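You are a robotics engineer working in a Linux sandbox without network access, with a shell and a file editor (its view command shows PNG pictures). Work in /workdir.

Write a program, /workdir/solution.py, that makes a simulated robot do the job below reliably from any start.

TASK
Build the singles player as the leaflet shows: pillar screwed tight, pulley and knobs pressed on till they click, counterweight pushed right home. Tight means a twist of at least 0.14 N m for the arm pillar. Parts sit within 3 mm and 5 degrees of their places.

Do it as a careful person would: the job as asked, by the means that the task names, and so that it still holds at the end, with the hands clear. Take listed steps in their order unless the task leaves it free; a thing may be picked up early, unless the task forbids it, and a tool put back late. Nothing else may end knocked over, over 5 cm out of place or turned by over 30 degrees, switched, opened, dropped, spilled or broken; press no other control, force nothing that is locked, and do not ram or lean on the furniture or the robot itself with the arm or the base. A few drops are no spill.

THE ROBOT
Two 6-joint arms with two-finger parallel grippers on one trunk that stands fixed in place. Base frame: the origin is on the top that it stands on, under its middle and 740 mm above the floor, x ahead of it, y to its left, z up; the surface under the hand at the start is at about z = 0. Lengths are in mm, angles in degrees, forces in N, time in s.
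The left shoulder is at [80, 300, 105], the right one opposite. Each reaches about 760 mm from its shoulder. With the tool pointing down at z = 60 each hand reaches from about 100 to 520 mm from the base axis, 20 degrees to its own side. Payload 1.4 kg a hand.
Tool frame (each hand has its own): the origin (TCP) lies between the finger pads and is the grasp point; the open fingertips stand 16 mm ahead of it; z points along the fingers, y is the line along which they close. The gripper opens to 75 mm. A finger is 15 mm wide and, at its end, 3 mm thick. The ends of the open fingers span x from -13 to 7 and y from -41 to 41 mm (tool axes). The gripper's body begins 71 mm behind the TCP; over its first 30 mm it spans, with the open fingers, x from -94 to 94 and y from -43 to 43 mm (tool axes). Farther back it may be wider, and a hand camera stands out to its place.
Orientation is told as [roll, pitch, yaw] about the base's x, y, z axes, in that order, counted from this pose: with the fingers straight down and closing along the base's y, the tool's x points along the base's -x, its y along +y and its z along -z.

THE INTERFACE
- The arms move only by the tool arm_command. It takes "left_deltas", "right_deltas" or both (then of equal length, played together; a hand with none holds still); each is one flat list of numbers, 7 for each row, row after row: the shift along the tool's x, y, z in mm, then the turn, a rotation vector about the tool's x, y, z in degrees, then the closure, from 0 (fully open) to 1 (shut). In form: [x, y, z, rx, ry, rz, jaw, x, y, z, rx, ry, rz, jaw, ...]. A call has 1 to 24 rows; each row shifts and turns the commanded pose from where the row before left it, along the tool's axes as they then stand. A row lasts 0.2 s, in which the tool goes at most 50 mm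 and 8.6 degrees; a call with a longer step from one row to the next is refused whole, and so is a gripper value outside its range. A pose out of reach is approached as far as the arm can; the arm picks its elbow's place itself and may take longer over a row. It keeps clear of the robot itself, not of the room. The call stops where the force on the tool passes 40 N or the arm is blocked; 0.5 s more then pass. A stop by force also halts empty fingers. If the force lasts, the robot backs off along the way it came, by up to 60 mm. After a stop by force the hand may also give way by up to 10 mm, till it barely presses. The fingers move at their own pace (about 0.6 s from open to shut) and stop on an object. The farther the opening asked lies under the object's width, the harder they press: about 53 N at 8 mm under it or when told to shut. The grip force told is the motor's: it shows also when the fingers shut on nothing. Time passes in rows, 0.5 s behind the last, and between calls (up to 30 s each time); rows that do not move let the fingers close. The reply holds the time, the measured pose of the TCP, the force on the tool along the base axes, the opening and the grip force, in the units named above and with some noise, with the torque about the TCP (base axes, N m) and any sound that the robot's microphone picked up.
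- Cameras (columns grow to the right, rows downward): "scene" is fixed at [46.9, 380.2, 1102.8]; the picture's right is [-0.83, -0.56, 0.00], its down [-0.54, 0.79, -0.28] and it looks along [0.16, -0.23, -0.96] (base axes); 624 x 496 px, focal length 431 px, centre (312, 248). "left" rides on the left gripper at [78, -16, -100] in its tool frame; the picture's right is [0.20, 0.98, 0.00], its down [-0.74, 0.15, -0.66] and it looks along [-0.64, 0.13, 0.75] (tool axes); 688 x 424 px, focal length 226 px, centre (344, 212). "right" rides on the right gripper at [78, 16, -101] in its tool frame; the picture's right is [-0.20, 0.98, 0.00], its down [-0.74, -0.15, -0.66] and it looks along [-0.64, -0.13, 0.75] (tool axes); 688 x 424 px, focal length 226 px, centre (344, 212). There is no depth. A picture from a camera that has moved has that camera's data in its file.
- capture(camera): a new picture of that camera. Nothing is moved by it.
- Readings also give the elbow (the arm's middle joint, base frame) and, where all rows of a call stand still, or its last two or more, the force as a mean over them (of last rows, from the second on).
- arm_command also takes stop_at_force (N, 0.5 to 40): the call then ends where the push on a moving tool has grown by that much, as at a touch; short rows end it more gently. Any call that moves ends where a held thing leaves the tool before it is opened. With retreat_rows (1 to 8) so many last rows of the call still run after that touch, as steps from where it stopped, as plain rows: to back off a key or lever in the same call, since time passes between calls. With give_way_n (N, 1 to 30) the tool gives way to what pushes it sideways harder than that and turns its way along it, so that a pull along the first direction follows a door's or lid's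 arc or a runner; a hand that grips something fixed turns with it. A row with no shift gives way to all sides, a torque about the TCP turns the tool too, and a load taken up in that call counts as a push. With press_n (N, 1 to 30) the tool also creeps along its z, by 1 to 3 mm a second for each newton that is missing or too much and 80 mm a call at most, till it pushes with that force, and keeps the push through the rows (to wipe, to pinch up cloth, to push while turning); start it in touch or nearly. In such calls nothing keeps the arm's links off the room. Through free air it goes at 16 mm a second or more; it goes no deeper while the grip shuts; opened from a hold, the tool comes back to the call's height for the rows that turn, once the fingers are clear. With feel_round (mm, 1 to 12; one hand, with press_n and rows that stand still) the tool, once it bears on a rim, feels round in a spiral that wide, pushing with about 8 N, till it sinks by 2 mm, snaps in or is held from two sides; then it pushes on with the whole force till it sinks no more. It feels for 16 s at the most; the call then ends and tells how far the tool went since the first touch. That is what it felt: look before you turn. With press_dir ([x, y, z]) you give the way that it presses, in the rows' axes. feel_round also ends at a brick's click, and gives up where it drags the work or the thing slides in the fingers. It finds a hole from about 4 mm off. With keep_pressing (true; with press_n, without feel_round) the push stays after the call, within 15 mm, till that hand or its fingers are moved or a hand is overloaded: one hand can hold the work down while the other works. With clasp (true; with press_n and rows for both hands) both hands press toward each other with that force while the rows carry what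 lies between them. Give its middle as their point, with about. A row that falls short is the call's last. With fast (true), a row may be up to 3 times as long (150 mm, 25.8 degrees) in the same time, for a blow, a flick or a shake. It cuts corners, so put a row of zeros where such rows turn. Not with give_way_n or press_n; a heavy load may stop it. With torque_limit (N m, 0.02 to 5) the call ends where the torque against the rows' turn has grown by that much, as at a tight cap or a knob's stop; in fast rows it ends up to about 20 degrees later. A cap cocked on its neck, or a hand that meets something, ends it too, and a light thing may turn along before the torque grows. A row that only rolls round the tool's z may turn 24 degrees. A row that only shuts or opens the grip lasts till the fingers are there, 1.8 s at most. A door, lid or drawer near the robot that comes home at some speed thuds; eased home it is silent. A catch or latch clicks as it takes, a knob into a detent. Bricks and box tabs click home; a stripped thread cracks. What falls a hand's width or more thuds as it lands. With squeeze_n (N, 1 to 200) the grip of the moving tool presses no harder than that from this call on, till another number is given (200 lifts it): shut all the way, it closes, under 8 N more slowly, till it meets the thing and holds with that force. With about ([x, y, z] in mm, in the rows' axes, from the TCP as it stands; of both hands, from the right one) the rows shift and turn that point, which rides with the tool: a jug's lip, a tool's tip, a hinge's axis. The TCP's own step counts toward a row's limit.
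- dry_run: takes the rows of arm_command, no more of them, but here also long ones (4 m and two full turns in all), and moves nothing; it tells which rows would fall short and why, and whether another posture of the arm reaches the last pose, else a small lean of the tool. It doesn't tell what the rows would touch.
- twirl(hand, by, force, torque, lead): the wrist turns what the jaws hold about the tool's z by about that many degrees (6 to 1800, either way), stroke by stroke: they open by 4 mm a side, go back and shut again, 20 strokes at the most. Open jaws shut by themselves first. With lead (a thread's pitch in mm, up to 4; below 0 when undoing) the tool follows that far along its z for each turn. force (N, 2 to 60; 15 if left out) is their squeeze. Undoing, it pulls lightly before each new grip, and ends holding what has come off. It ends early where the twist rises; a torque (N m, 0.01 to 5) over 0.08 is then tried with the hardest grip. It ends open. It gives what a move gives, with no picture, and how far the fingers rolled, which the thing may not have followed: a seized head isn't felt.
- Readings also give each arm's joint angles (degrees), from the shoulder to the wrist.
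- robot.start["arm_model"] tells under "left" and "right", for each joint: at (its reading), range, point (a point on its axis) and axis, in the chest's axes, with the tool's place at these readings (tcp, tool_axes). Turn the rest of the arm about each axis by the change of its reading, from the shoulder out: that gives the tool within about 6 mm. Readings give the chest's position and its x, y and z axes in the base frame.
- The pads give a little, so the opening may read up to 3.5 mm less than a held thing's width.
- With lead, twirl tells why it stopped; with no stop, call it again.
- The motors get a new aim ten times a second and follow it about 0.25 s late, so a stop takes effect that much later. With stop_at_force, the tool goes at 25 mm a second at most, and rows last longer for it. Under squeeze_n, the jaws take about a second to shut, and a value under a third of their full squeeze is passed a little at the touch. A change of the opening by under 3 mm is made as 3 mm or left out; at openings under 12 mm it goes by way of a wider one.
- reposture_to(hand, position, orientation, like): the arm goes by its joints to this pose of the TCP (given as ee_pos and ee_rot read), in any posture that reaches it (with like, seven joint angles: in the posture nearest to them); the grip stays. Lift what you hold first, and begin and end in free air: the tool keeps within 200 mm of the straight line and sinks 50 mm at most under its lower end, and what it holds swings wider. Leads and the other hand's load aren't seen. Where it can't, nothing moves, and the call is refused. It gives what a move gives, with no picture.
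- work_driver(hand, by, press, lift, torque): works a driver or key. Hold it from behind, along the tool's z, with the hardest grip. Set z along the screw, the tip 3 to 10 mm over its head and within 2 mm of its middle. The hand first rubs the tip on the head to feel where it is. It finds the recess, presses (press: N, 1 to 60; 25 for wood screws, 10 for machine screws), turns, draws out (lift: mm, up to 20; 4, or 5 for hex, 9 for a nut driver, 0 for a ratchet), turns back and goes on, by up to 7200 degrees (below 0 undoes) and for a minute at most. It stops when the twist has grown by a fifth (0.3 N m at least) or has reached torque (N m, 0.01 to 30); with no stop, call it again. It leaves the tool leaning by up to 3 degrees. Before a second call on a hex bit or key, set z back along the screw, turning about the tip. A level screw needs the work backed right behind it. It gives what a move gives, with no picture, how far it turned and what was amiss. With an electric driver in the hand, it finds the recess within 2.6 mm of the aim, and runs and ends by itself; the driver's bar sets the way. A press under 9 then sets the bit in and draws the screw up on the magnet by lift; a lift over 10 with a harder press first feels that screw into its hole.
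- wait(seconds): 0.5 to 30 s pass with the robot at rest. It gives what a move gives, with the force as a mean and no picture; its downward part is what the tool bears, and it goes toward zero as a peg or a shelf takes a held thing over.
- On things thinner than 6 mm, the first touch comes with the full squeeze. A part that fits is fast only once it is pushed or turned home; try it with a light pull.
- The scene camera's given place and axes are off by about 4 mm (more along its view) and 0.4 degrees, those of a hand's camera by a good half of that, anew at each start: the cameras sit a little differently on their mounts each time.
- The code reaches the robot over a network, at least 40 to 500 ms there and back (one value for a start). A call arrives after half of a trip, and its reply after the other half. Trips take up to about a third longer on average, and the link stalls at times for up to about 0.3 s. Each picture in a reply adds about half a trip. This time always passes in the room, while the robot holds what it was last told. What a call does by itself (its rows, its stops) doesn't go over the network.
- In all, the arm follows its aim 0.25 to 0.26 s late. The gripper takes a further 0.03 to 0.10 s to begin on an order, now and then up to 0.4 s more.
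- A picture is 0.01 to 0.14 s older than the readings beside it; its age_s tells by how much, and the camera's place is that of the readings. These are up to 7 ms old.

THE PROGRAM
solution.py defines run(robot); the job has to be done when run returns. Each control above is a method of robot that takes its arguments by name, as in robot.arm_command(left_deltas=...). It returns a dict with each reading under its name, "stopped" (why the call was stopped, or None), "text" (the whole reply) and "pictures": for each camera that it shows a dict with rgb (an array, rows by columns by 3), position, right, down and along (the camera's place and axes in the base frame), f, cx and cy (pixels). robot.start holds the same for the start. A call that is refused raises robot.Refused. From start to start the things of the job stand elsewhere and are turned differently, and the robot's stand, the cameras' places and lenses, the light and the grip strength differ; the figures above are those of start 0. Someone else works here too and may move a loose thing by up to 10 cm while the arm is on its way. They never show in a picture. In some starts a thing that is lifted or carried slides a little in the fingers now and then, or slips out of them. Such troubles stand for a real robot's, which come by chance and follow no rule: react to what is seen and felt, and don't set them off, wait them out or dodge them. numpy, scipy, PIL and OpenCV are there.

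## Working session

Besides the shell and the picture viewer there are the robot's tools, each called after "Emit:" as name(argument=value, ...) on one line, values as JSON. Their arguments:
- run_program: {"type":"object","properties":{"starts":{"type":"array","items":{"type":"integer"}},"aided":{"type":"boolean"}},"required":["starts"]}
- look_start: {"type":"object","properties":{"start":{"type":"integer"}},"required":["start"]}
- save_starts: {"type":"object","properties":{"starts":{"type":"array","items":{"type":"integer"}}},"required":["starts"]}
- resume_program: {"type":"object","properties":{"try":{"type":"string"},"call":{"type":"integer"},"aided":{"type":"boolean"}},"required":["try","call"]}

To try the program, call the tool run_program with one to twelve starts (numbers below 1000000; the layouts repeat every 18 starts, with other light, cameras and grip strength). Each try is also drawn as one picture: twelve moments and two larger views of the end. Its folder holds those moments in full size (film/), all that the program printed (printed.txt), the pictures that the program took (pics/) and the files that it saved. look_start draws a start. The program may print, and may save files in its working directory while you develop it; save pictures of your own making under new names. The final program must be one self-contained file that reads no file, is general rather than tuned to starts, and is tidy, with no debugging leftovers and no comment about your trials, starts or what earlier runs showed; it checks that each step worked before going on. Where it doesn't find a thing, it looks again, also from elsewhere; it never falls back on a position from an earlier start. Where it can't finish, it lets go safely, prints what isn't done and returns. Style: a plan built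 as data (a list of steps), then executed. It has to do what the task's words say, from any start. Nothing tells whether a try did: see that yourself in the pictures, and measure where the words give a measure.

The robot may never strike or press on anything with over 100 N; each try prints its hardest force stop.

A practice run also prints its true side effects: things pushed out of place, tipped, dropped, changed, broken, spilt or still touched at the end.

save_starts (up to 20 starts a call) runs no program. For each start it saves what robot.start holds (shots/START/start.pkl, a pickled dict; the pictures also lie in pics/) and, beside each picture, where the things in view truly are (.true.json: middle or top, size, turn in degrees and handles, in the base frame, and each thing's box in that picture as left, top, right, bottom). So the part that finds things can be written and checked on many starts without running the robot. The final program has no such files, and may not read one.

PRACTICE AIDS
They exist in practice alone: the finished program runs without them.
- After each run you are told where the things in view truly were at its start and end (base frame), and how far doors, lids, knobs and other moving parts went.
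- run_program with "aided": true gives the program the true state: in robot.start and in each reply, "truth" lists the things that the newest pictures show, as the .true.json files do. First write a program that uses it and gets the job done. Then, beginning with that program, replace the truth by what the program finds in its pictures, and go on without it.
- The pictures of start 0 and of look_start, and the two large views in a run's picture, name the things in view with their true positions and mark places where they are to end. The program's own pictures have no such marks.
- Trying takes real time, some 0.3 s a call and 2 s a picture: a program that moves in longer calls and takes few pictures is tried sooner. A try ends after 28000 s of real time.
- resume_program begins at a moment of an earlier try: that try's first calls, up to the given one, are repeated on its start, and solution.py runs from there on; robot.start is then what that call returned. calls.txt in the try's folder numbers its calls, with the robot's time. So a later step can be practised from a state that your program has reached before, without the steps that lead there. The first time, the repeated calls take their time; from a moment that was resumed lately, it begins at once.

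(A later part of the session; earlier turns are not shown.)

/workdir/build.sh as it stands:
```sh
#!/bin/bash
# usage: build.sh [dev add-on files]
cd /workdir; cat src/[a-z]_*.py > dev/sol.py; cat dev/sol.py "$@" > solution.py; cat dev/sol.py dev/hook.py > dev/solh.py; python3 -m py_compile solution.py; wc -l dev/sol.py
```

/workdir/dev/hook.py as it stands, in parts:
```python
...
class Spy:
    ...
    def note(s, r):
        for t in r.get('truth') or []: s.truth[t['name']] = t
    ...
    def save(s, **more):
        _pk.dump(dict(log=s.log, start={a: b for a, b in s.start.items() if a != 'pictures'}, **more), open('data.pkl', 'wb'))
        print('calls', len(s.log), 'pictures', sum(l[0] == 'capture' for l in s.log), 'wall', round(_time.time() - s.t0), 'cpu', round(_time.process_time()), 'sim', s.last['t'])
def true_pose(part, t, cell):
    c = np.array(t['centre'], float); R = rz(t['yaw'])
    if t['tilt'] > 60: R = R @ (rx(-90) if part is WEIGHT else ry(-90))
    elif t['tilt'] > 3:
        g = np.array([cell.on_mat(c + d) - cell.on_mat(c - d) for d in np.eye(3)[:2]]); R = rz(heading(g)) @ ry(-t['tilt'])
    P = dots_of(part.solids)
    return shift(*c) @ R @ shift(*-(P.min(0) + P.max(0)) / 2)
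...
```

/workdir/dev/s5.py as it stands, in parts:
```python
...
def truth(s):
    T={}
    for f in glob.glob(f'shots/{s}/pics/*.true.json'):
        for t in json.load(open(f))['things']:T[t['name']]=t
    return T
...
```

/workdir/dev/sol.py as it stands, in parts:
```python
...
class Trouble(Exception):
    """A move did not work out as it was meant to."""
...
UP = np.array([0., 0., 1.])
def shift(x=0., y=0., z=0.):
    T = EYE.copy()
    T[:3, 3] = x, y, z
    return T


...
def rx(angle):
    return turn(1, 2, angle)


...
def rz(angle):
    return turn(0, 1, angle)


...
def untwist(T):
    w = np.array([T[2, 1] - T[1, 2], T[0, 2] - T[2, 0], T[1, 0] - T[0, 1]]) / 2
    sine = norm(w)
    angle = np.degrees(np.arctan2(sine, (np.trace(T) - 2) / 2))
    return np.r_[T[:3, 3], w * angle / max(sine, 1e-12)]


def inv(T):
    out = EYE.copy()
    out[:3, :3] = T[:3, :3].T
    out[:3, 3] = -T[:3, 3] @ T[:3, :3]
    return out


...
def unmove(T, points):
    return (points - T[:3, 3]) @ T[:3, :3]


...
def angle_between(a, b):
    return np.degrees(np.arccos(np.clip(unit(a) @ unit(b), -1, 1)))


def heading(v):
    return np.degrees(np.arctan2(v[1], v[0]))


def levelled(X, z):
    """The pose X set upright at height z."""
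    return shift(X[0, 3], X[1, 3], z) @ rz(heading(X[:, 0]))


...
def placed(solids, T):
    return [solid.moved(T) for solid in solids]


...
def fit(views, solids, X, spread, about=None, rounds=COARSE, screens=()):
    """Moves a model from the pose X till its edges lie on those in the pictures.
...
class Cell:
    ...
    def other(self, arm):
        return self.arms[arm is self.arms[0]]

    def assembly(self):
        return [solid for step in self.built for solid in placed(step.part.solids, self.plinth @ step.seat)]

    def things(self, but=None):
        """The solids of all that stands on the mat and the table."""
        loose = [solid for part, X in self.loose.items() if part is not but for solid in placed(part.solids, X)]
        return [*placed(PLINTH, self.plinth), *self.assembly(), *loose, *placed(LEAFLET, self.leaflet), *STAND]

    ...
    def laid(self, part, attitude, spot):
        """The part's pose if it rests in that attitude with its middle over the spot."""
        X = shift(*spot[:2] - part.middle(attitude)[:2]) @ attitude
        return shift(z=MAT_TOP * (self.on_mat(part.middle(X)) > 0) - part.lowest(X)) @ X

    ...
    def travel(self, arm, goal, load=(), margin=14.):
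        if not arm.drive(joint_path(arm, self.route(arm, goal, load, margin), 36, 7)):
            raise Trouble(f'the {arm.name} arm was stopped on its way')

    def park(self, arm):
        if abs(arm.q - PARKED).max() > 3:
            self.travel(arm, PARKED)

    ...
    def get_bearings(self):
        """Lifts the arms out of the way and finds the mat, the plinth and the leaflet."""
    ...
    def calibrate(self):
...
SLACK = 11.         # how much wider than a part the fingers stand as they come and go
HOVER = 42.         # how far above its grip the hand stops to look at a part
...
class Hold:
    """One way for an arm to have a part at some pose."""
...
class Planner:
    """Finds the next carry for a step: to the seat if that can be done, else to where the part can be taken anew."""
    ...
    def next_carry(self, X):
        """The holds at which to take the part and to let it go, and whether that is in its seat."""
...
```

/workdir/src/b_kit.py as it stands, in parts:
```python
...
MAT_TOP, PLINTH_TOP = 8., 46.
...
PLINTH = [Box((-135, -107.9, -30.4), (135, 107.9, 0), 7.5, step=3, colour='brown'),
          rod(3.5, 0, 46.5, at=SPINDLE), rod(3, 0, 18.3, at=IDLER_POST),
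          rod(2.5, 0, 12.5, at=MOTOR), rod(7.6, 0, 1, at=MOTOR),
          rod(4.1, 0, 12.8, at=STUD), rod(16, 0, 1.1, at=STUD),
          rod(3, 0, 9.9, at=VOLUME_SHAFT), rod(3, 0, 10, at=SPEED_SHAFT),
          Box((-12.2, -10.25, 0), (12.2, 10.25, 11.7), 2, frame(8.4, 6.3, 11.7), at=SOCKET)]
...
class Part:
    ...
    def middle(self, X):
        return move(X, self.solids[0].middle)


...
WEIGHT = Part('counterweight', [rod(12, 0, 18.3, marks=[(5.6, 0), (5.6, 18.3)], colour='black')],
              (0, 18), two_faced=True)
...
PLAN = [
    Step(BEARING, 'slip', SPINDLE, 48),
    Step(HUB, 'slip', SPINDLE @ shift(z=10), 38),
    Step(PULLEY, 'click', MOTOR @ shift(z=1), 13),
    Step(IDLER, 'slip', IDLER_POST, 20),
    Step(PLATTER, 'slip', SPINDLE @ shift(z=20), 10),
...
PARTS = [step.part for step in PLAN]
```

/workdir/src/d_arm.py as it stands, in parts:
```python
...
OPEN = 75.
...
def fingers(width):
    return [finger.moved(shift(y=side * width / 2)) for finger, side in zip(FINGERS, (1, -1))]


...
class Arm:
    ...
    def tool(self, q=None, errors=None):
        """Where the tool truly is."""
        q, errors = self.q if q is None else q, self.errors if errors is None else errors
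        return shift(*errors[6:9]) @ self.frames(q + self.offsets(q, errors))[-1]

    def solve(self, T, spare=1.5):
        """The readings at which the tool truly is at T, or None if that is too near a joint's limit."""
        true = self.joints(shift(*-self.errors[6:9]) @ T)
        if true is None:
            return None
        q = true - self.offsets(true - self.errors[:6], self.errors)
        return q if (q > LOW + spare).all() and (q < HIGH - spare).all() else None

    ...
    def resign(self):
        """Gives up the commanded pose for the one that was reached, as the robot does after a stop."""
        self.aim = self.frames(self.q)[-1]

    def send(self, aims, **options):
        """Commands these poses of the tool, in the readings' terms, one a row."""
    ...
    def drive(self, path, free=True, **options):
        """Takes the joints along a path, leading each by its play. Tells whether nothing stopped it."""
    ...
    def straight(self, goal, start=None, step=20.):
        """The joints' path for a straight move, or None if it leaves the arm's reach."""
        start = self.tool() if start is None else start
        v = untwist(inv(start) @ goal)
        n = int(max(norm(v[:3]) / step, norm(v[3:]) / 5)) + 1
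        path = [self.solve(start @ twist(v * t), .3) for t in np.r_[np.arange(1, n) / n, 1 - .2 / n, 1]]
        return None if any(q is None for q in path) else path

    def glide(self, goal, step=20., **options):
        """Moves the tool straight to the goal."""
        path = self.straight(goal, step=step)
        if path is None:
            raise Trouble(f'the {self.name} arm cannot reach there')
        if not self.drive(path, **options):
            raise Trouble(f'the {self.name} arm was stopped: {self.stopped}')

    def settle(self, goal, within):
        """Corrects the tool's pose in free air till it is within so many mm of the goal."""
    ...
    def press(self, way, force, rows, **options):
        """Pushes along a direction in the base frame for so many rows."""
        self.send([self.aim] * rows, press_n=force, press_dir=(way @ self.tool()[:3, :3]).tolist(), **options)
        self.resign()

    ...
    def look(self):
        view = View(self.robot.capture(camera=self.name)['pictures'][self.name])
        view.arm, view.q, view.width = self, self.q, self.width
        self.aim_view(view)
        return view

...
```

```bash
cd /workdir; cat src/e_cell.py src/g_plan.py
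```

```text
# ---------------------------------------------------------------- the work cell: what stands where, and ways through it

FLAT = (12, 12, .01, .01, .01, 3)       # the spread for a thing that lies level at a known height
GROUND = ('table', 'blue')


def joint_path(arm, stations, step, swing):
    """Joint angles from station to station, slowing down at each."""
    path = []
    for a, b in zip(stations, stations[1:]):
        points = np.array([arm.frames(a + (b - a) * t)[-1][:3, 3] for t in np.linspace(0, 1, 4)])
        n = int(max(norm(np.diff(points, axis=0)).sum() / step, norm(b - a) / swing)) + 2
        t = np.arange(1, n + 1) / n
        path += list(a + (b - a) * (t - .12 * np.sin(2 * np.pi * t))[:, None])
    return path


def raised(arm, q, lift):
    """A posture like q with the hand higher; it draws in and tips outward as the joints demand."""
    foot, _, _, wrist, _ = arm.frames(q)
    out, _, up = unmove(foot, wrist[:3, 3]) + (-20, 0, lift)
    angles = arm.elbow(min(out, np.sqrt(max(500 ** 2 - up ** 2, 0))), up) if lift else None
    return q if angles is None else np.clip(np.r_[q[0], angles, q[1:4].sum() - angles.sum(), q[4:]], LOW + 2, HIGH - 2)


class Cell:
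    def __init__(self, robot):
        self.robot = robot
        self.arms = [Arm(robot, 'left'), Arm(robot, 'right')]
        self.mat = self.plinth = self.leaflet = self.first_view = None
        self.loose = {}         # where the parts lie that are not built in
        self.built = []         # the steps that are done
        self.views = []

    def other(self, arm):
        return self.arms[arm is self.arms[0]]

    def assembly(self):
        return [solid for step in self.built for solid in placed(step.part.solids, self.plinth @ step.seat)]

    def things(self, but=None):
        """The solids of all that stands on the mat and the table."""
        loose = [solid for part, X in self.loose.items() if part is not but for solid in placed(part.solids, X)]
        return [*placed(PLINTH, self.plinth), *self.assembly(), *loose, *placed(LEAFLET, self.leaflet), *STAND]

    def on_mat(self, points):
        """How far inside the mat's edge these points lie."""
        beyond = abs(unmove(self.mat, points)[..., :2]) - MAT[0].posts[0]
        return MAT[0].rounded - norm(np.maximum(beyond, 0)) - np.minimum(beyond.max(-1), 0)

    def laid(self, part, attitude, spot):
        """The part's pose if it rests in that attitude with its middle over the spot."""
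        X = shift(*spot[:2] - part.middle(attitude)[:2]) @ attitude
        return shift(z=MAT_TOP * (self.on_mat(part.middle(X)) > 0) - part.lowest(X)) @ X

    def lies_flat(self, part, X, margin):
        """Whether the part keeps that far from the mat's edge."""
        inside = self.on_mat(dots_of(placed(part.solids, X)))
        return inside.min() > margin or inside.max() < -margin

    def obstacles(self, arm, but=None, parked=False):
        hand, links = self.other(arm).body(PARKED if parked else None)
        return Obstacles([TABLE, *placed(MAT, self.mat), *self.things(but), *hand, *links])

    def room(self, arm, q, obstacles, enough, load=(), width=None):
        """The least gap between the arm, with what it holds, and all else."""
        hand, links = arm.body(q, width)
        movers = hand + placed(load, arm.tool(q))
        least = obstacles.room(movers + links[1:], enough)
        return least if least < 0 else Obstacles(links[:2]).room(movers, least)

    def route(self, arm, goal, load=(), margin=14.):
        """Stations in joint space that lead to the goal clear of everything."""
        obstacles, ends = self.obstacles(arm), (arm.q, goal)
        spots = [arm.tool(q)[:3, 3] for q in ends]
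        snug = [self.room(arm, q, obstacles, margin, load) - 1.5 for q in ends]

        def free(stations):
            path = joint_path(arm, stations, 9, 2.5)
            for i in np.argsort(np.arange(len(path)) % 5, kind='stable'):
                at = arm.tool(path[i])[:3, 3]
                need = min(margin, *(gap + max(0, norm(at - spot) - 15) / 4 for gap, spot in zip(snug, spots)))
                if self.room(arm, path[i], obstacles, need, load) < need:
                    return False
            return True

        random = np.random.default_rng(0)
        for lift in (0, 20, 45, 80, 130, 190):
            top = max(spot[2] for spot in spots) + lift
            for lifts in ((lift, lift), [top - spot[2] for spot in spots]):
                stations = [arm.q, *(raised(arm, q, up) for q, up in zip(ends, lifts) if up > 1), goal]
                if free(stations):
                    return stations
        for _ in range(80):
            first, last = (raised(arm, q, random.uniform(20, 200)) for q in ends)
            between = np.r_[(first[0] + last[0]) / 2, PARKED[1:]] + random.normal(size=6) * (15, 15, 20, 15, 20, 50)
            stations = [arm.q, first, np.clip(between, LOW + 3, HIGH - 3), last, goal]
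            if free(stations):
                return stations
        raise Trouble(f'the {arm.name} arm finds no free way')

    def travel(self, arm, goal, load=(), margin=14.):
        if not arm.drive(joint_path(arm, self.route(arm, goal, load, margin), 36, 7)):
            raise Trouble(f'the {arm.name} arm was stopped on its way')

    def park(self, arm):
        if abs(arm.q - PARKED).max() > 3:
            self.travel(arm, PARKED)

    def look(self, arm):
        view = arm.look()
        view.screens += sum(self.other(arm).body(), [])
        self.views.append(view)
        return view

    def overview(self):
        view = View(self.robot.capture(camera='scene')['pictures']['scene'])
        view.screens = [solid for arm in self.arms for solid in sum(arm.body(), [])]
        return view

    # Finding the big things

    def find_flat(self, views, solids, against, z, spread, turns):
        """Where a big thing of one colour lies, from the patch of that colour."""
        proofs = [(view.eye, *view.evidence(solids[0].colour, against, 7)) for view in views]
        spots = np.vstack([eye + (far - eye)[votes > 0] * ((z - eye[2]) / (far[votes > 0, 2:] - eye[2]))
                           for eye, far, votes in proofs])
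        if len(spots) < 20:
            raise Trouble(f'nothing {solids[0].colour} is in sight')

        def score(v):
            solid = solids[0].moved(shift(v[0], v[1], z) @ rz(v[2]))
            return sum(votes[solid.hides(eye, far)].sum() for eye, far, votes in proofs)

        x, y, yaw = max((best_of(score, (*np.median(spots, axis=0)[:2], yaw), spread) for yaw in turns), key=score)
        return shift(x, y, z) @ rz(yaw)

    def find_plinth(self, views):
        rough = self.find_flat(views, PLINTH, GROUND, PLINTH_TOP, (30, 30, 20), (0, 60, 120))
        fits = [fit(views, PLINTH, rough @ rz(yaw), FLAT) for yaw in (0, 180)]
        self.plinth = max(fits, key=lambda f: fit(views, PLINTH[1:], f.pose, (1,) * 6, rounds=(1,)).support).pose

    def find_leaflet(self, views):
        proofs = [(view.eye, *view.evidence('white', GROUND + ('black',), 9)) for view in views]

        def pose(v):
            return levelled(self.mat, 0) @ shift(183 + np.clip(v[0], -25, 25), v[1]) @ rz(np.clip(v[2], -5, 5))

        def score(v):
            solid = LEAFLET[0].moved(pose(v))
            return sum(votes[solid.hides(eye, far)].sum() for eye, far, votes in proofs)

        self.leaflet = pose(best_of(score, (0, 0, 0), (5, 70, 1)))

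    def get_bearings(self):
        """Lifts the arms out of the way and finds the mat, the plinth and the leaflet."""
        for arm in self.arms:
            arm.drive(joint_path(arm, [arm.q, raised(arm, arm.q, 90), PARKED], 36, 7))
        view = self.first_view = self.overview()
        self.mat = self.find_flat([view], MAT, ['table'], MAT_TOP, (25, 70, 4), (0,))
        self.mat = fit([view], MAT, self.mat, FLAT, rounds=FINE).pose
        self.find_plinth([view])
        self.find_leaflet([view])

    # Calibration

    def lookouts(self, arm):
        """Many postures that keep the hand high, each with its camera's pose."""
        random, found = np.random.default_rng(arm.side + 1), []
        for q in random.uniform((-110, -45, 50, 25, 50, -112), (110, 45, 130, 85, 130, 112), (9000, 6)):
            tool = arm.tool(q)
            camera = tool @ arm.mount
            if 140 < tool[2, 3] < 300 and tool[2, 2] < -.65 and camera[2, 2] < -.45 and camera[2, 3] > 200:
                found.append((q, camera))
        return found

    @staticmethod
    def in_frame(camera, points):
        """Which points a hand's camera at that pose has in its picture, past the gripper."""
        p = unmove(camera, points)
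        across, down = abs(p[..., 0]) / np.maximum(p[..., 2], 1), p[..., 1] / np.maximum(p[..., 2], 1)
        return (across < 1.4) & (abs(down) < .86) & ((down < -.15) | (across > .9))

    def calibration_postures(self, arm, count):
        """Postures as unlike as can be that all show the plinth from nearby."""
        corners = move(self.plinth, [(x, y, 0) for x in (-125, 0, 125) for y in (-100, 0, 100)])
        rated = sorted(self.lookouts(arm), key=lambda pair: norm(pair[1][:3, 3] - self.plinth[:3, 3])
                       - 45 * self.in_frame(pair[1], corners).sum())
        obstacles = self.obstacles(arm, parked=True)
        pool = np.array(list(itertools.islice(
            (q for q, _ in rated if self.room(arm, q, obstacles, 45) >= 45), 150)))
        chosen = [pool[0]]
        while len(chosen) < count:
            apart = [norm((pool - q) / (1.5, 1, 1, 1, 1, 3)) for q in chosen]
            chosen.append(pool[np.argmax(np.min(apart, axis=0))])
        return sorted(chosen, key=lambda q: q[5])

    def sightings(self, view, rough):
        """The plinth's and the mat's pose in a picture's own frame, each with the weight it deserves."""
        marks = {'plinth': (PLINTH, self.plinth), 'mat': (MAT, self.mat)}
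        twisted = EYE
        if rough:
            proofs = [(MAT[0].moved(self.mat), *view.evidence('blue', ['table'], 12)),
                      (PLINTH[0].moved(self.plinth), *view.evidence('brown', GROUND, 12))]

            def turned(v):
                return view.T @ twist(np.r_[0, 0, 0, v]) @ inv(view.T)

            twisted = turned(best_of(lambda v: sum(votes[solid.moved(turned(v)).hides(view.eye, far)].sum()
                                                   for solid, far, votes in proofs), (0, 0, 0), (3, 3, 3), 6, 30))
        found = []
        for name, (solids, X) in marks.items():
            screens = placed(PLINTH[:1] * (name == 'mat'), twisted @ self.plinth)
            screens += placed(LEAFLET, twisted @ self.leaflet) + STAND
            spread = (12, 12, 12, 2, 2, 2) if rough else (3, 3, 3, .6, .6, .6)
            seen = fit([view], solids, twisted @ X, spread, view.T, COARSE if rough else FINE, screens)
            if seen.support > .45 and seen.count > 60:
                scatter = np.linalg.inv(seen.info + 1e-5 * np.eye(6)) + np.diag(np.repeat((.5, .15), 3) ** 2)
                found.append((view, name, inv(view.T) @ seen.pose, np.linalg.cholesky(np.linalg.inv(scatter)).T))
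        return found

    def adjust(self, sightings):
        """Finds the arms' errors and the plinth's and mat's places that explain the sightings best."""
        usual = np.array([1.5, 1.5, 1.5, 4, 3, 3, 20, 20, 15, .5, .5, .5])

        def unpack(x):
            return ({arm: x[12 * i:12 * i + 12] for i, arm in enumerate(self.arms)},
                    {'plinth': shift(*x[24:26], PLINTH_TOP) @ rz(x[26]), 'mat': shift(*x[27:29], MAT_TOP) @ rz(x[29])})

        def misses(x):
            errors, marks = unpack(x)
            out = [weight @ untwist(inv(view.arm.tool(view.q, errors[view.arm]) @ view.arm.mount)
                                    @ marks[name] @ inv(seen)) for view, name, seen, weight in sightings]
            out = [miss / np.sqrt(1 + norm(miss) / 6) for miss in out]
            for arm in self.arms:
                drift = arm.tool(arm.home, errors[arm]) - arm.frames(arm.home)[-1]
                out += [errors[arm] / usual, drift[:3, 3] / 4]
            return np.concatenate(out)

        start = np.concatenate([*(arm.errors for arm in self.arms),
                                *((X[0, 3], X[1, 3], heading(X[:, 0])) for X in (self.plinth, self.mat))])
        errors, marks = unpack(least_squares(misses, start, x_scale='jac', ftol=1e-4).x)
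        self.plinth, self.mat = marks['plinth'], marks['mat']
        for arm in self.arms:
            arm.errors = errors[arm]
        for view in self.views:
            view.arm.aim_view(view)

    def calibrate(self):
        for arm in self.arms:
            views = []
            for q in self.calibration_postures(arm, 7):
                self.travel(arm, q, margin=40)
                views.append(self.look(arm))
            self.travel(arm, PARKED, margin=40)
            arm.find_mount(views)
            for view in views:
                arm.aim_view(view)
        self.adjust([seen for view in self.views for seen in self.sightings(view, True) if seen[1] == 'plinth'])
        self.mat = self.find_flat(self.views[::2], MAT, ['table'], MAT_TOP, (25, 70, 4), (0,))
        self.find_leaflet(self.views[1::2] + [self.first_view])
        for rough in (True, False):
            self.adjust([seen for view in self.views for seen in self.sightings(view, rough)])


# ---------------------------------------------------------------- planning grips and the way of a part to its seat

SLACK = 11.         # how much wider than a part the fingers stand as they come and go
HOVER = 42.         # how far above its grip the hand stops to look at a part
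STEEPEST = np.cos(np.radians(54))


def bite(part, lean):
    """The tool's pose on a part, leaning so from its axis: as deep as what lies under the part allows."""
    low, high = part.band
    for height, depth in itertools.product((.5, .6, .7, .8), np.arange(5, 14.1, .5)):
        G = shift(z=low + (high - low) * (height if abs(lean) < 90 else 1 - height)) @ ry(lean + 180) @ shift(z=-depth)
        tips = move(G, FINGER)
        if ((abs(lean) > 60 or tips[:, 2].min() > low + 1.7) and (abs(lean) < 120 or tips[:, 2].max() < high - 1.7)
                and (not 35 < abs(lean) < 145 or (-np.sign(lean) * tips[:, 0]).max() < part.width(0) / 2 - 1.7)):
            return G
    return None


def squared(part, X):
    """The pose of a round part, turned about its axis so that its y is level."""
    return X if part.folds or abs(X[2, 2]) > .9999 else X @ rz(heading(X[2, :2]))


@dataclass
class Hold:
    """One way for an arm to have a part at some pose."""
    arm: Arm
    pose: np.ndarray    # the part's
    grip: np.ndarray    # the tool's, in the part's frame
    width: float
    cost: float

    @property
    def tool(self):
        return self.pose @ self.grip


class Planner:
    """Finds the next carry for a step: to the seat if that can be done, else to where the part can be taken anew."""

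    def __init__(self, cell, step, shunned=()):
        self.cell, self.step, self.part, self.shunned = cell, step, step.part, shunned
        self.obstacles = {arm: cell.obstacles(arm, self.part, parked=True) for arm in cell.arms}
        bites = ((lean, bite(self.part, lean)) for lean in np.arange(-172.5, 180.1, 7.5))
        self.bites = {lean: G for lean, G in bites if G is not None}
        self.known = {}

    def fits(self, hold, way, reach):
        """Whether the hand is clear there, and can come along `way` from as far as `reach`."""
        arm, own = hold.arm, Obstacles(placed(self.part.solids, hold.pose))
        for back in (0, reach, reach / 2):
            q = arm.solve(shift(*way * back) @ hold.tool, 2.5 if back == 0 else 1.5)
            if q is None:
                return False
            hand, links = arm.body(q, hold.width + SLACK)
            if (self.obstacles[arm].room(hand[:2], 1., 1.) < 1. or own.room(hand, 2., 2.) < 2.
                    or self.obstacles[arm].room(hand[2:], 5., 5.) < 5. or self.obstacles[arm].room(links[1:], 8., 8.) < 8.
                    or Obstacles(links[:2]).room(hand, 6., 6.) < 6.):
                return False
        return True

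    def holds(self, poses, way=UP, reach=HOVER, leans=None):
        """The best hold of each kind on the part, for any of the poses (each comes with a cost)."""
        part, kinds = self.part, {}
        for (X, extra), side in itertools.product(poses, part.sides or np.arange(0, 360, 15)):
            for lean in leans or self.bites:
                grip = rz(side) @ self.bites[lean]
                T = X @ grip
                if T[2, 2] > -STEEPEST or abs(T[2, 1]) > .6:
                    continue
                for arm in self.cell.arms:
                    q = arm.solve(T, 2.5) if norm(T[:2, 3] - (60, 300 * arm.side)) < 680 else None
                    if q is not None:
                        cost = (extra + np.exp(-np.minimum(q - LOW, HIGH - q) / 7).sum() + 2 * abs(T[2, 1])
                                + 2 * (T[2, 0] + .15) ** 2 + np.exp((30 - q[2]) / 8)
                                + sum(3 for bad in self.shunned if norm(untwist(inv(bad) @ T)) < 25))
                        kind = arm.name, lean, side if part.folds else None
                        kinds.setdefault(kind, []).append(Hold(arm, X, grip, part.width(side), cost))
        best = {kind: next((hold for hold in sorted(holds, key=lambda h: h.cost) if self.fits(hold, way, reach)), None)
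                for kind, holds in kinds.items()}
        return {kind: hold for kind, hold in best.items() if hold}

    def seatings(self):
        step, seat = self.step, self.cell.plinth @ self.step.seat
        poses = [(seat @ rz(360 * k / self.part.folds), 0) for k in range(self.part.folds)] or [(seat, 0)]
        return self.holds(poses, seat[:3, 2], step.travel + 10, [0] if step.how == 'screw' else None)

    def takings(self, X):
        key = X.tobytes()
            self.known[key] = self.holds([(squared(self.part, X), 0)])

    def puttings(self, X):
        """Like takings; a round part may also be let go a little short of upright."""
        holds = dict(self.takings(X))
        if X[2, 2] > .99 and not self.part.folds:
            leans = [lean for lean in self.bites if 40 < abs(lean) < 70]
            poses = [(X @ rz(yaw) @ ry(tilt), 1 + tilt / 8) for yaw in range(0, 360, 45) for tilt in (8, 16)]
            poses = [(shift(z=self.part.lowest(X) - self.part.lowest(Y)) @ Y, cost) for Y, cost in poses]
            holds = {**self.holds(poses, leans=leans), **holds}
        return holds

    def rests(self, start, lying):
        """Free places to put the part down, the handiest first."""
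        cell, part = self.cell, self.part
        feet = np.array([(60, 300), (60, -300)])
        near = [feet[np.argmin(norm(feet - X[:2, 3]))] for X in (start, cell.plinth @ self.step.seat)]
        spots = np.array(list(itertools.product(range(100, 460, 30), range(-600, 601, 30))), float)
        awkward = sum(np.square((norm(spots - foot) - 320) / 60) for foot in near) + norm(spots - start[:2, 3]) / 200
        things, used = Obstacles(cell.things(part)), []
        yaws = range(0, 360, 45) if lying or part.folds else (0,)
        for spot in spots[np.argsort(awkward)]:
            if len(used) < 10 and all(norm(spot - other) > 50 for other in used):
                poses = [cell.laid(part, rz(yaw) @ ry(90 * lying), spot) for yaw in yaws]
                poses = [X for X in poses if cell.lies_flat(part, X, 10) and things.room(placed(part.solids, X), 28) >= 28]
                used += [spot] * bool(poses)
                yield from poses

    @staticmethod
    def match(takings, puttings):
        kinds = [kind for kind in takings if kind in puttings]
        return min(((takings[k], puttings[k]) for k in kinds), key=lambda p: p[0].cost + p[1].cost, default=None)

    def next_carry(self, X):
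        """The holds at which to take the part and to let it go, and whether that is in its seat."""
        seatings, takings = self.seatings(), self.takings(X)
        if not seatings or not takings:
            raise Trouble(f'no hand can get at the {self.part.name} or at its seat')
        direct = self.match(takings, seatings)
        if direct:
            return *direct, True
        sideways, good = self.step.how == 'push', []
        for Y in self.rests(X, sideways):
            if self.match(self.takings(Y), seatings):
                good.append(self.puttings(Y) if X[2, 2] < .5 else self.takings(Y))
                carry = self.match(takings, good[-1])
                if carry:
                    return *carry, False
        fallback = None
        for Y in self.rests(X, X[2, 2] < .5):
            carry = self.match(takings, self.takings(Y))
            fallback = fallback or carry
            if carry and any(self.match(self.takings(Y), onward) for onward in good):
                return *carry, False
        if not fallback:
            raise Trouble(f'there is no way to bring the {self.part.name} to its seat')
        return *fallback, False
```

```bash
cd /workdir; cat dev/hook.py dev/x1.py dev/s5.py dev/s6.py dev/s9.py
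```

```text
# ======== development hook
import pickle as _pk, time as _time
np.set_printoptions(suppress=True, precision=2, linewidth=200)
class Spy:
    def __init__(s, robot):
        s.r = robot; s.start = robot.start; s.Refused = robot.Refused; s.log = []; s.truth = {}; s.last = robot.start; s.t0 = _time.time()
        s.note(robot.start)
    def note(s, r):
        for t in r.get('truth') or []: s.truth[t['name']] = t
    def __getattr__(s, name):
        def call(**k):
            r = getattr(s.r, name)(**k); s.note(r)
            if 't' in r: s.last = r
            s.log.append((name, k, {a: b for a, b in r.items() if a != 'pictures'}, {c: {a: b for a, b in p.items() if a != 'rgb'} for c, p in r.get('pictures', {}).items()}))
            extra = [l for l in r['text'].split('\n') if not re.match(r'(t:|left_|right_|chest|left joints|right joints)', l)]
            if extra and name not in ('capture', 'dry_run'): print(f'   [{len(s.log)}]', name, {a: b for a, b in k.items() if 'deltas' not in a}, ' | '.join(extra))
            return r
        return call
    def save(s, **more):
        _pk.dump(dict(log=s.log, start={a: b for a, b in s.start.items() if a != 'pictures'}, **more), open('data.pkl', 'wb'))
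        print('calls', len(s.log), 'pictures', sum(l[0] == 'capture' for l in s.log), 'wall', round(_time.time() - s.t0), 'cpu', round(_time.process_time()), 'sim', s.last['t'])
def true_pose(part, t, cell):
    c = np.array(t['centre'], float); R = rz(t['yaw'])
    if t['tilt'] > 60: R = R @ (rx(-90) if part is WEIGHT else ry(-90))
    elif t['tilt'] > 3:
        g = np.array([cell.on_mat(c + d) - cell.on_mat(c - d) for d in np.eye(3)[:2]]); R = rz(heading(g)) @ ry(-t['tilt'])
    P = dots_of(part.solids)
    return shift(*c) @ R @ shift(*-(P.min(0) + P.max(0)) / 2)
def true_fix(c, T):
    t = T['walnut plinth']; c.plinth = shift(*t['centre'][:2], PLINTH_TOP) @ rz(t['yaw'])
    t = T['counterweight']; t = T.get('blue work mat', dict(centre=[t['centre'][0], t['centre'][1] + 275])); c.mat = shift(*t['centre'][:2], MAT_TOP)
    t = T.get('singles player leaflet', dict(centre=[t['centre'][0] + 280, t['centre'][1]], yaw=-90)); c.leaflet = shift(*t['centre'][:2]) @ rz(t['yaw'] + 90) @ shift(-96)
def run(robot):
    spy = Spy(robot); c = Cell(spy)
    try:
        c.get_bearings()
        for n, X in (('blue work mat', c.mat), ('walnut plinth', c.plinth), ('singles player leaflet', c.leaflet)):
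            t = spy.truth.get(n, {}); print(n, X[:3, 3], round(heading(X[:, 0]), 1), t.get('centre'), t.get('yaw'))
        c.calibrate()
        print(c.plinth[:3, 3], heading(c.plinth[:, 0]), c.mat[:3, 3], heading(c.mat[:, 0]))
        for arm in c.arms:
            print(arm.errors, untwist(inv(arm.rated_mount) @ arm.mount))
            ob = c.obstacles(arm, parked=True); rng = np.random.default_rng(5); n = 0
            while n < 8:
                T = shift(rng.uniform(100, 480), arm.side * rng.uniform(-150, 600), rng.uniform(80, 130)) @ rz(rng.uniform(-180, 180)) @ ry(rng.uniform(-35, 10)) @ ry(180)
                q = arm.solve(T @ shift(z=-25)); 
                if q is None or arm.solve(T) is None or c.room(arm, arm.solve(T), ob, 20) < 20: continue
                n += 1; c.travel(arm, q); out = [norm(untwist(inv(T @ shift(z=-25)) @ arm.tool())[:3])]
                for a in range(4):
                    arm.drive(arm.straight(T), reversal=.55 if a else 1); out.append(norm(untwist(inv(T) @ arm.tool())[:3]))
                    out.append(arm.q - arm.solve(T))
                print(np.array(out[:1] + out[1::2]), out[2], out[4], arm.droop)
                c.look(arm)
            c.park(arm)
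    finally:
        spy.save()
import sys;sys.path.insert(0,'dev')
from solh import *
import pickle,json,glob
np.set_printoptions(suppress=True,precision=2,linewidth=200)
def truth(s):
    T={}
    for f in glob.glob(f'shots/{s}/pics/*.true.json'):
        for t in json.load(open(f))['things']:T[t['name']]=t
    return T
if __name__=='__main__':
  ims=[]
  for s in range(18):
    d=pickle.load(open(f'shots/{s}/start.pkl','rb'));out=[]
    for c in ('scene','left','right'):
        v=View(d['pictures'][c]);lab=v.lab.reshape(-1,3);rgb=v.rgb.reshape(-1,3)
        blue=(lab[:,2]<-10)&(lab[:,0]>35);tan=(lab[:,2]>20)&(lab[:,0]>45)
        out+=[np.median(rgb[blue],0).astype(int) if blue.sum()>3000 else '-',np.median(rgb[tan],0).astype(int) if tan.sum()>3000 else '-']
    print(s,*out)
    ims.append(cv2.resize(d['pictures']['scene']['rgb'][...,::-1],None,fx=.52,fy=.52,interpolation=cv2.INTER_AREA))
  cv2.imwrite('dev/v.png',np.vstack([np.hstack(ims[i:i+6]) for i in (0,6,12)]))
from s5 import *
import time
class Fake:
    def __init__(s,n): s.start=pickle.load(open(f'shots/{n}/start.pkl','rb'))
    def capture(s,camera): return s.start
if __name__=='__main__':
  for s in range(18):
    t=time.time();c=Cell(Fake(s));v=c.overview();T=truth(s)
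    c.mat = c.find_flat([v], MAT, ['table'], MAT_TOP, (25, 70, 4), (0,));c.mat = fit([v], MAT, c.mat, FLAT, rounds=FINE).pose;c.find_plinth([v]);c.find_leaflet([v])
    o=[]
    for n,X,a in (('blue work mat', c.mat,90), ('walnut plinth', c.plinth,0), ('singles player leaflet', c.leaflet@shift(96),90)):
        if n in T:o+=[np.r_[X[:2,3]-T[n]['centre'][:2],(heading(X[:,0])-a-T[n]['yaw']+180)%360-180].round(0)]
    print(s,*o,round(time.time()-t,1))
  t=time.time();print(np.array(c.calibration_postures(c.arms[0],7)),time.time()-t);print(np.array(c.calibration_postures(c.arms[1],7)))
from s6 import *
def world(s):
    c=Cell(Fake(s));T=truth(s);true_fix(c,T)
    for p in PARTS:
        if p.name in T:
            X=true_pose(p,T[p.name],c);c.loose[p]=X if 3<T[p.name]['tilt']<60 or p is WEIGHT else c.laid(p,X,p.middle(X))
    return c
def lean(h): T=h.tool;return int(round(np.degrees(np.arcsin(T[2,0]))))
if __name__=='__main__':
  for s in map(int,sys.argv[1:]):
    c=world(s);out=[];t=time.time()
    for st in PLAN:
        o=st.part.name.split()[-1][:5]+':'
        if st.part in c.loose:
          for n in range(4):
            try: a,b,fin=Planner(c,st).next_carry(c.loose[st.part])
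            except Trouble as e: o+='!!'+str(e);break
            o+=f'{a.arm.name[0].upper()}{lean(a)}/{lean(b)}'+('' if fin else f'@{b.pose[0,3]:.0f},{b.pose[1,3]:.0f}>')
            if fin:break
            X=b.pose;c.loose[st.part]=c.laid(st.part,levelled(X,0) if X[2,2]>.9 else X,st.part.middle(X))
          del c.loose[st.part]
        c.built.append(st);out.append(o)
    print(s,*out,round(time.time()-t))
```

View /workdir/start0/pics/000_scene.png

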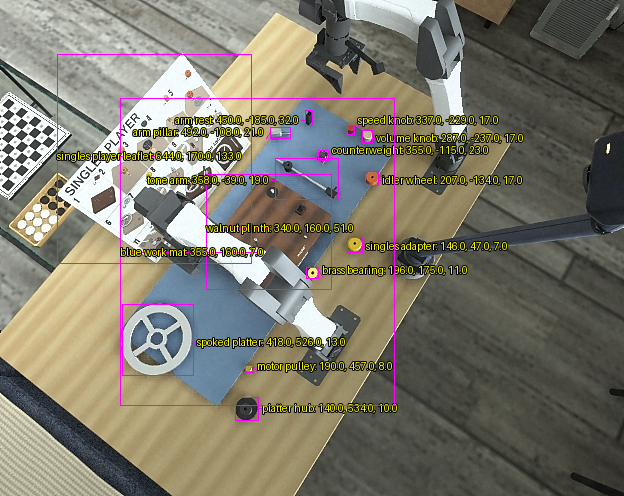

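```bash
cd /workdir; ls runs/008_start0 runs/008_start0/pics | head -30; python3 -c "
import json
d=json.load(open('shots/0/pics/000_scene.true.json'))
print(d.keys())
for t in d['things']: print(t)
" | cut -c1-330
```

```text
runs/008_start0:
calls.txt
data.pkl
film
film.png
pics
printed.txt
solution.py

runs/008_start0/pics:
000_left.json
000_left.png
000_right.json
000_right.png
000_scene.json
000_scene.png
004_scene.json
004_scene.png
008_left.json
008_left.png
011_left.json
011_left.png
015_left.json
015_left.png
018_left.json
018_left.png
022_left.json
022_left.png
025_left.json
025_left.png
dict_keys(['time_s', 'things'])
{'name': 'walnut plinth', 'centre': [340.0, 160.0, 51.0], 'size': [270.0, 216.0, 86.0], 'yaw': -90.0, 'tilt': 0, 'foot_top_z': [8.0, 94.0], 'box': [206, 174, 331, 289]}
{'name': 'brass bearing', 'centre': [196.0, 175.0, 11.0], 'size': [28.0, 27.0, 10.0], 'yaw': 63.0, 'tilt': 30, 'foot_top_z': [-2.0, 25.0], 'box': [306, 267, 318, 278]}
{'name': 'platter hub', 'centre': [140.0, 534.0, 10.0], 'size': [52.0, 52.0, 20.0], 'yaw': -26.0, 'tilt': 0, 'foot_top_z': [0.0, 20.0], 'box': [235, 397, 258, 420]}
{'name': 'idler wheel', 'centre': [207.0, -134.0, 17.0], 'size': [34.0, 32.0, 17.0], 'yaw': 159.0, 'tilt': 0, 'foot_top_z': [8.0, 25.0], 'box': [365, 171, 378, 185]}
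{'name': 'spoked platter', 'centre': [418.0, 526.0, 13.0], 'size': [172.0, 172.0, 10.0], 'yaw': 24.0, 'tilt': 0, 'foot_top_z': [8.0, 18.0], 'box': [122, 304, 193, 375]}
{'name': 'singles adapter', 'centre': [146.0, 47.0, 7.0], 'size': [37.0, 35.0, 14.0], 'yaw': -59.0, 'tilt': 0, 'foot_top_z': [0.0, 14.0], 'box': [347, 237, 362, 252]}
{'name': 'arm rest', 'centre': [450.0, -185.0, 32.0], 'size': [16.0, 12.0, 48.0], 'yaw': -90.0, 'tilt': 0, 'foot_top_z': [8.0, 57.0], 'box': [305, 110, 312, 125]}
{'name': 'tone arm', 'centre': [358.0, -39.0, 19.0], 'size': [33.0, 198.0, 22.0], 'yaw': -90.0, 'tilt': 0, 'foot_top_z': [8.0, 30.0], 'box': [275, 158, 338, 199]}
{'name': 'counterweight', 'centre': [355.0, -115.0, 23.0], 'size': [24.0, 24.0, 18.0], 'yaw': -90.0, 'tilt': 90, 'foot_top_z': [11.0, 35.0], 'box': [318, 150, 328, 160]}
{'name': 'motor pulley', 'centre': [190.0, 457.0, 8.0], 'size': [16.0, 16.0, 16.0], 'yaw': -87.0, 'tilt': 0, 'foot_top_z': [0.0, 16.0], 'box': [245, 365, 253, 372]}
{'name': 'arm pillar', 'centre': [492.0, -108.0, 21.0], 'size': [26.0, 26.0, 54.0], 'yaw': 32.0, 'tilt': 90, 'foot_top_z': [8.0, 34.0], 'box': [270, 127, 290, 138]}
{'name': 'speed knob', 'centre': [337.0, -229.0, 17.0], 'size': [20.0, 20.0, 18.0], 'yaw': -25.0, 'tilt': 0, 'foot_top_z': [8.0, 26.0], 'box': [347, 125, 354, 134]}
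{'name': 'volume knob', 'centre': [287.0, -237.0, 17.0], 'size': [28.0, 28.0, 18.0], 'yaw': 62.0, 'tilt': 0, 'foot_top_z': [8.0, 26.0], 'box': [362, 130, 372, 142]}
{'name': 'blue work mat', 'centre': [355.0, 160.0, 7.0], 'size': [820.0, 310.0, 14.0], 'yaw': -90.0, 'tilt': 0, 'foot_top_z': [0.0, 14.0], 'box': [120, 98, 394, 405]}
{'name': 'singles player leaflet', 'centre': [644.0, 170.0, 133.0], 'size': [420.0, 193.0, 265.0], 'yaw': -90.0, 'tilt': 0, 'foot_top_z': [0.0, 265.0], 'box': [57, 54, 251, 263]}
```

```bash
cd /workdir; cat > src/h_job.py <<'EOF'


# ---------------------------------------------------------------- taking parts and fitting them

def lined_up(part, X, goal):
    """Of all the poses in which the part would look as at `goal`, the one nearest to X."""
    if part.two_faced and X[:3, 2] @ goal[:3, 2] < 0:
        goal = goal @ shift(z=2 * part.solids[0].middle[2]) @ rx(180)
    M = inv(goal) @ X
    yaw = heading((M[0, 0] + M[1, 1], M[1, 0] - M[0, 1]))
    return goal @ rz(np.round(yaw * part.folds / 360) * 360 / part.folds if part.folds else yaw)


class Builder(Cell):
    def __init__(self, robot):
        super().__init__(robot)
        self.held = None        # the hold that an arm has on a part now

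    def reach(self, arm, T, load=()):
        q = arm.solve(T, .5)
        if q is None:
            raise Trouble(f'the {arm.name} arm cannot reach there')
        self.park(self.other(arm))
        self.travel(arm, q, load)

    def withdraw(self, arm, height=HOVER):
        """Lifts the hand straight up, as far as it can."""
        for share in (1, .7, .4):
            path = arm.straight(shift(z=height * share) @ arm.tool(), step=12)
            if path:
                return arm.drive(path)

    def pick(self, part, hold):
        arm = hold.arm
        arm.jaw = min(OPEN, hold.width + SLACK)
        self.reach(arm, shift(z=HOVER) @ hold.tool)
        X = lined_up(part, hold.pose, self.study(self.look(arm), part))
        self.note('pick', part, X=X, planned=hold.pose)
        goal = X @ hold.grip
        arm.glide(shift(z=12) @ goal, 12)
        arm.glide(goal, 5)
        arm.settle(goal, 1.3)
        self.note('grip', part, miss=untwist(inv(goal) @ arm.tool()))
        grip = inv(X) @ arm.tool()
        arm.grip(0)
        self.note('width', part, w=arm.width - hold.width)
        if not -5 < arm.width - hold.width < 2.5:
            raise Trouble(f'the {part.name} is not rightly between the fingers')
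        del self.loose[part]
        self.held = Hold(arm, X, hold.grip @ shift(*untwist(inv(hold.grip) @ grip)[:3] * (1, 0, 1)), hold.width, 0)
        self.withdraw(arm)
        self.inspect(self.look(arm), part)

    def inspect(self, view, part, screens=()):
        """Measures how the part sits in the fingers."""
        held = self.held
        T = held.arm.tool(view.q)
        seen = fit([view], part.solids, T @ inv(held.grip), (2, .7, 2, .7, 3, 1.5), T, screens=screens)
        self.note('held', part, change=untwist(inv(T) @ seen.pose @ held.grip), support=seen.support, n=seen.count)
        held.grip = inv(seen.pose) @ T
        return seen

    def load(self, part):
        return placed(part.solids, inv(self.held.grip))

    def aim_for(self, part, X):
        """The tool's pose that brings the held part to X, or to a pose as good."""
        arm, grip = self.held.arm, self.held.grip
        return lined_up(part, arm.tool() @ inv(grip), X) @ grip

    def let_go(self):
        arm, width, self.held = self.held.arm, self.held.width, None
        arm.grip(width + SLACK)
        self.withdraw(arm)

    def put_down(self, part, hold):
        arm = hold.arm
        self.reach(arm, shift(z=HOVER) @ hold.tool, self.load(part))
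        self.inspect(self.look(arm), part)
        goal = self.aim_for(part, hold.pose)
        arm.glide(shift(z=6) @ goal, 12)
        arm.settle(shift(z=6) @ goal, 1.5)
        arm.glide(shift(z=-3) @ goal, 3, free=False)
        self.note('put', part, miss=untwist(inv(goal) @ arm.tool()))
        X = arm.tool() @ inv(self.held.grip)
        self.loose[part] = self.laid(part, levelled(X, 0) if X[2, 2] > .9 else X, part.middle(X))
        self.let_go()
        self.loose[part] = self.study(self.look(arm), part)

    def sight_plinth(self, view, step, screens):
        """The plinth's pose as this picture tells it, most exactly about the step's seat."""
        model = PLINTH + placed(self.assembly(), inv(self.plinth))
        about = self.plinth @ shift(*step.seat[:3, 3])
        seen = fit([view], model, self.plinth, (5, 5, 4, 1, 1, 1.5), about, screens=screens)
        self.note('plinth', step.part, change=untwist(inv(about) @ seen.pose @ inv(self.plinth) @ about), support=seen.support)
        return seen.pose

    def sight_seat(self, step):
        arm, part = self.held.arm, step.part
        view = self.look(arm)
        self.inspect(view, part)
        return self.sight_plinth(view, step, placed(self.load(part), arm.tool())) @ step.seat

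    def offer(self, step, hold):
        """Brings the part to just short of where it first touches. Gives the tool's pose for the part's seat."""
        arm, part = hold.arm, step.part
        self.reach(arm, hold.pose @ shift(z=step.travel + 10) @ hold.grip, self.load(part))
        for gap in (5, 2.5):
            seat = self.sight_seat(step)
            goal = self.aim_for(part, seat)
            near = shift(*seat[:3, 2] * (step.travel + gap)) @ goal
            arm.glide(near, 6)
        arm.settle(near, .8)
        self.note('offer', part, miss=untwist(inv(near) @ arm.tool()))
        return goal, seat[:3, 2]

    def insert(self, step, hold):
        arm, part = hold.arm, step.part
        goal, way = self.offer(step, hold)

        def short():
            return (arm.tool()[:3, 3] - goal[:3, 3]) @ way

        arm.heard = ''
        arm.glide(shift(*way * max(step.travel - 8, 0)) @ goal, 2.5, free=False)
        self.note('enter', part, short=short(), miss=untwist(inv(goal) @ arm.tool()), f=arm.force)
        if short() > step.travel - 4:
            arm.press(-way, 8, 3, feel_round=4)
            self.note('felt', part, short=short(), miss=untwist(inv(goal) @ arm.tool()), f=arm.force)
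        if short() > 2:
            arm.glide(shift(*-way * (short() + 2)) @ arm.tool(), 4, free=False)
            self.note('slid', part, short=short(), miss=untwist(inv(goal) @ arm.tool()), f=arm.force)
        if step.how == 'screw':
            for _ in range(3):
                arm.take(self.robot.twirl(hand=arm.name, by=1440, force=20, torque=.22, lead=1.5))
                self.note('twirl', part, short=short(), miss=untwist(inv(goal) @ arm.tool()), w=arm.width)
                if 'tight' in arm.text or 'twist' in arm.text:
                    break
            arm.resign()
        else:
            arm.press(-way, 6 if step.how == 'slip' else 26, 8)
            self.note('pressed', part, short=short(), miss=untwist(inv(goal) @ arm.tool()), f=arm.force)
            arm.send([arm.aim])
        self.let_go()

    def check(self, step, arm):
        view = self.look(arm)
        plinth = self.sight_plinth(view, step, placed(step.part.solids, self.plinth @ step.seat))
        seat = plinth @ step.seat
        screens = placed(PLINTH[:1] + placed(self.assembly(), inv(self.plinth)), plinth)
        seen = fit([view], step.part.solids, seat, (1, 1, 5, 1, 1, 3), seat)
        self.note('check', step.part, off=untwist(inv(seat) @ seen.pose), support=seen.support, n=seen.count)

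    def carry_out(self, step):
        part = step.part
        for _ in range(4):
            take, put, final = Planner(self, step).next_carry(self.loose[part])
            self.pick(part, take)
            if final:
                self.insert(step, put)
                self.check(step, put.arm)
                self.built.append(step)
                return
            self.put_down(part, put)
        raise Trouble('too many carries')
EOF
cat > dev/x3.py <<'EOF'
def _note(self, what, part, **k):
    o = []
    for a, b in k.items():
        if isinstance(b, np.ndarray) and b.shape == (4, 4): b = np.r_[part.middle(b), angle_between(b[:3, 2], UP)]
        o.append(f'{a}={np.round(b, 1 if np.ndim(b) else 2)}')
    t = self.robot.truth.get(part.name, {})
    tr = ''
    if what in ('pick', 'check', 'held') and t:
        tr = f" TRUE {t['centre']} yaw {t['yaw']} tilt {t['tilt']}"
        if what == 'check':
            p = self.robot.truth['walnut plinth']; P = shift(*p['centre'][:2], PLINTH_TOP) @ rz(p['yaw'])
            tr += f" rel {unmove(P, np.array(t['centre']))} ft {t['foot_top_z']} plinth {p['centre']} {p['yaw']}"
    print(f'[{len(self.robot.log)} t{self.robot.last["t"]:.0f}]', part.name.split()[-1], what, *o, tr, flush=True)
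Builder.note = _note
def _study(self, view, part):
    X = self.loose[part]
    tilted = 3 < angle_between(X[:3, 2], UP) < 60
    for k in range(2):
        f = fit([view], part.solids, X, (6, 6, 2, *((5, 5) if tilted else (.5, .5)), 5), screens=self.things(part)); X = f.pose
    self.note('study', part, support=f.support, n=f.count)
    self.views = self.views[-3:]
    return X
Builder.study = _study
def run(robot):
    spy = Spy(robot); c = Builder(spy)
    try:
        c.get_bearings(); c.calibrate()
        T = spy.truth; p = T['walnut plinth']; G = c.plinth @ inv(shift(*p['centre'][:2], PLINTH_TOP) @ rz(p['yaw']))
        print('gauge', untwist(inv(c.plinth) @ G @ c.plinth), [a.errors for a in c.arms])
        for part in PARTS:
            X = G @ true_pose(part, T[part.name], c)
            c.loose[part] = X if 3 < T[part.name]['tilt'] < 60 or part is WEIGHT else c.laid(part, X, part.middle(X))
        for step in PLAN:
            try: c.carry_out(step)
            except Trouble as e:
                print('TROUBLE', e); break
        for a in c.arms: c.park(a)
    finally:
        spy.save()
EOF
./build.sh dev/hook.py dev/x3.py
```

```text
1332 dev/sol.py
```

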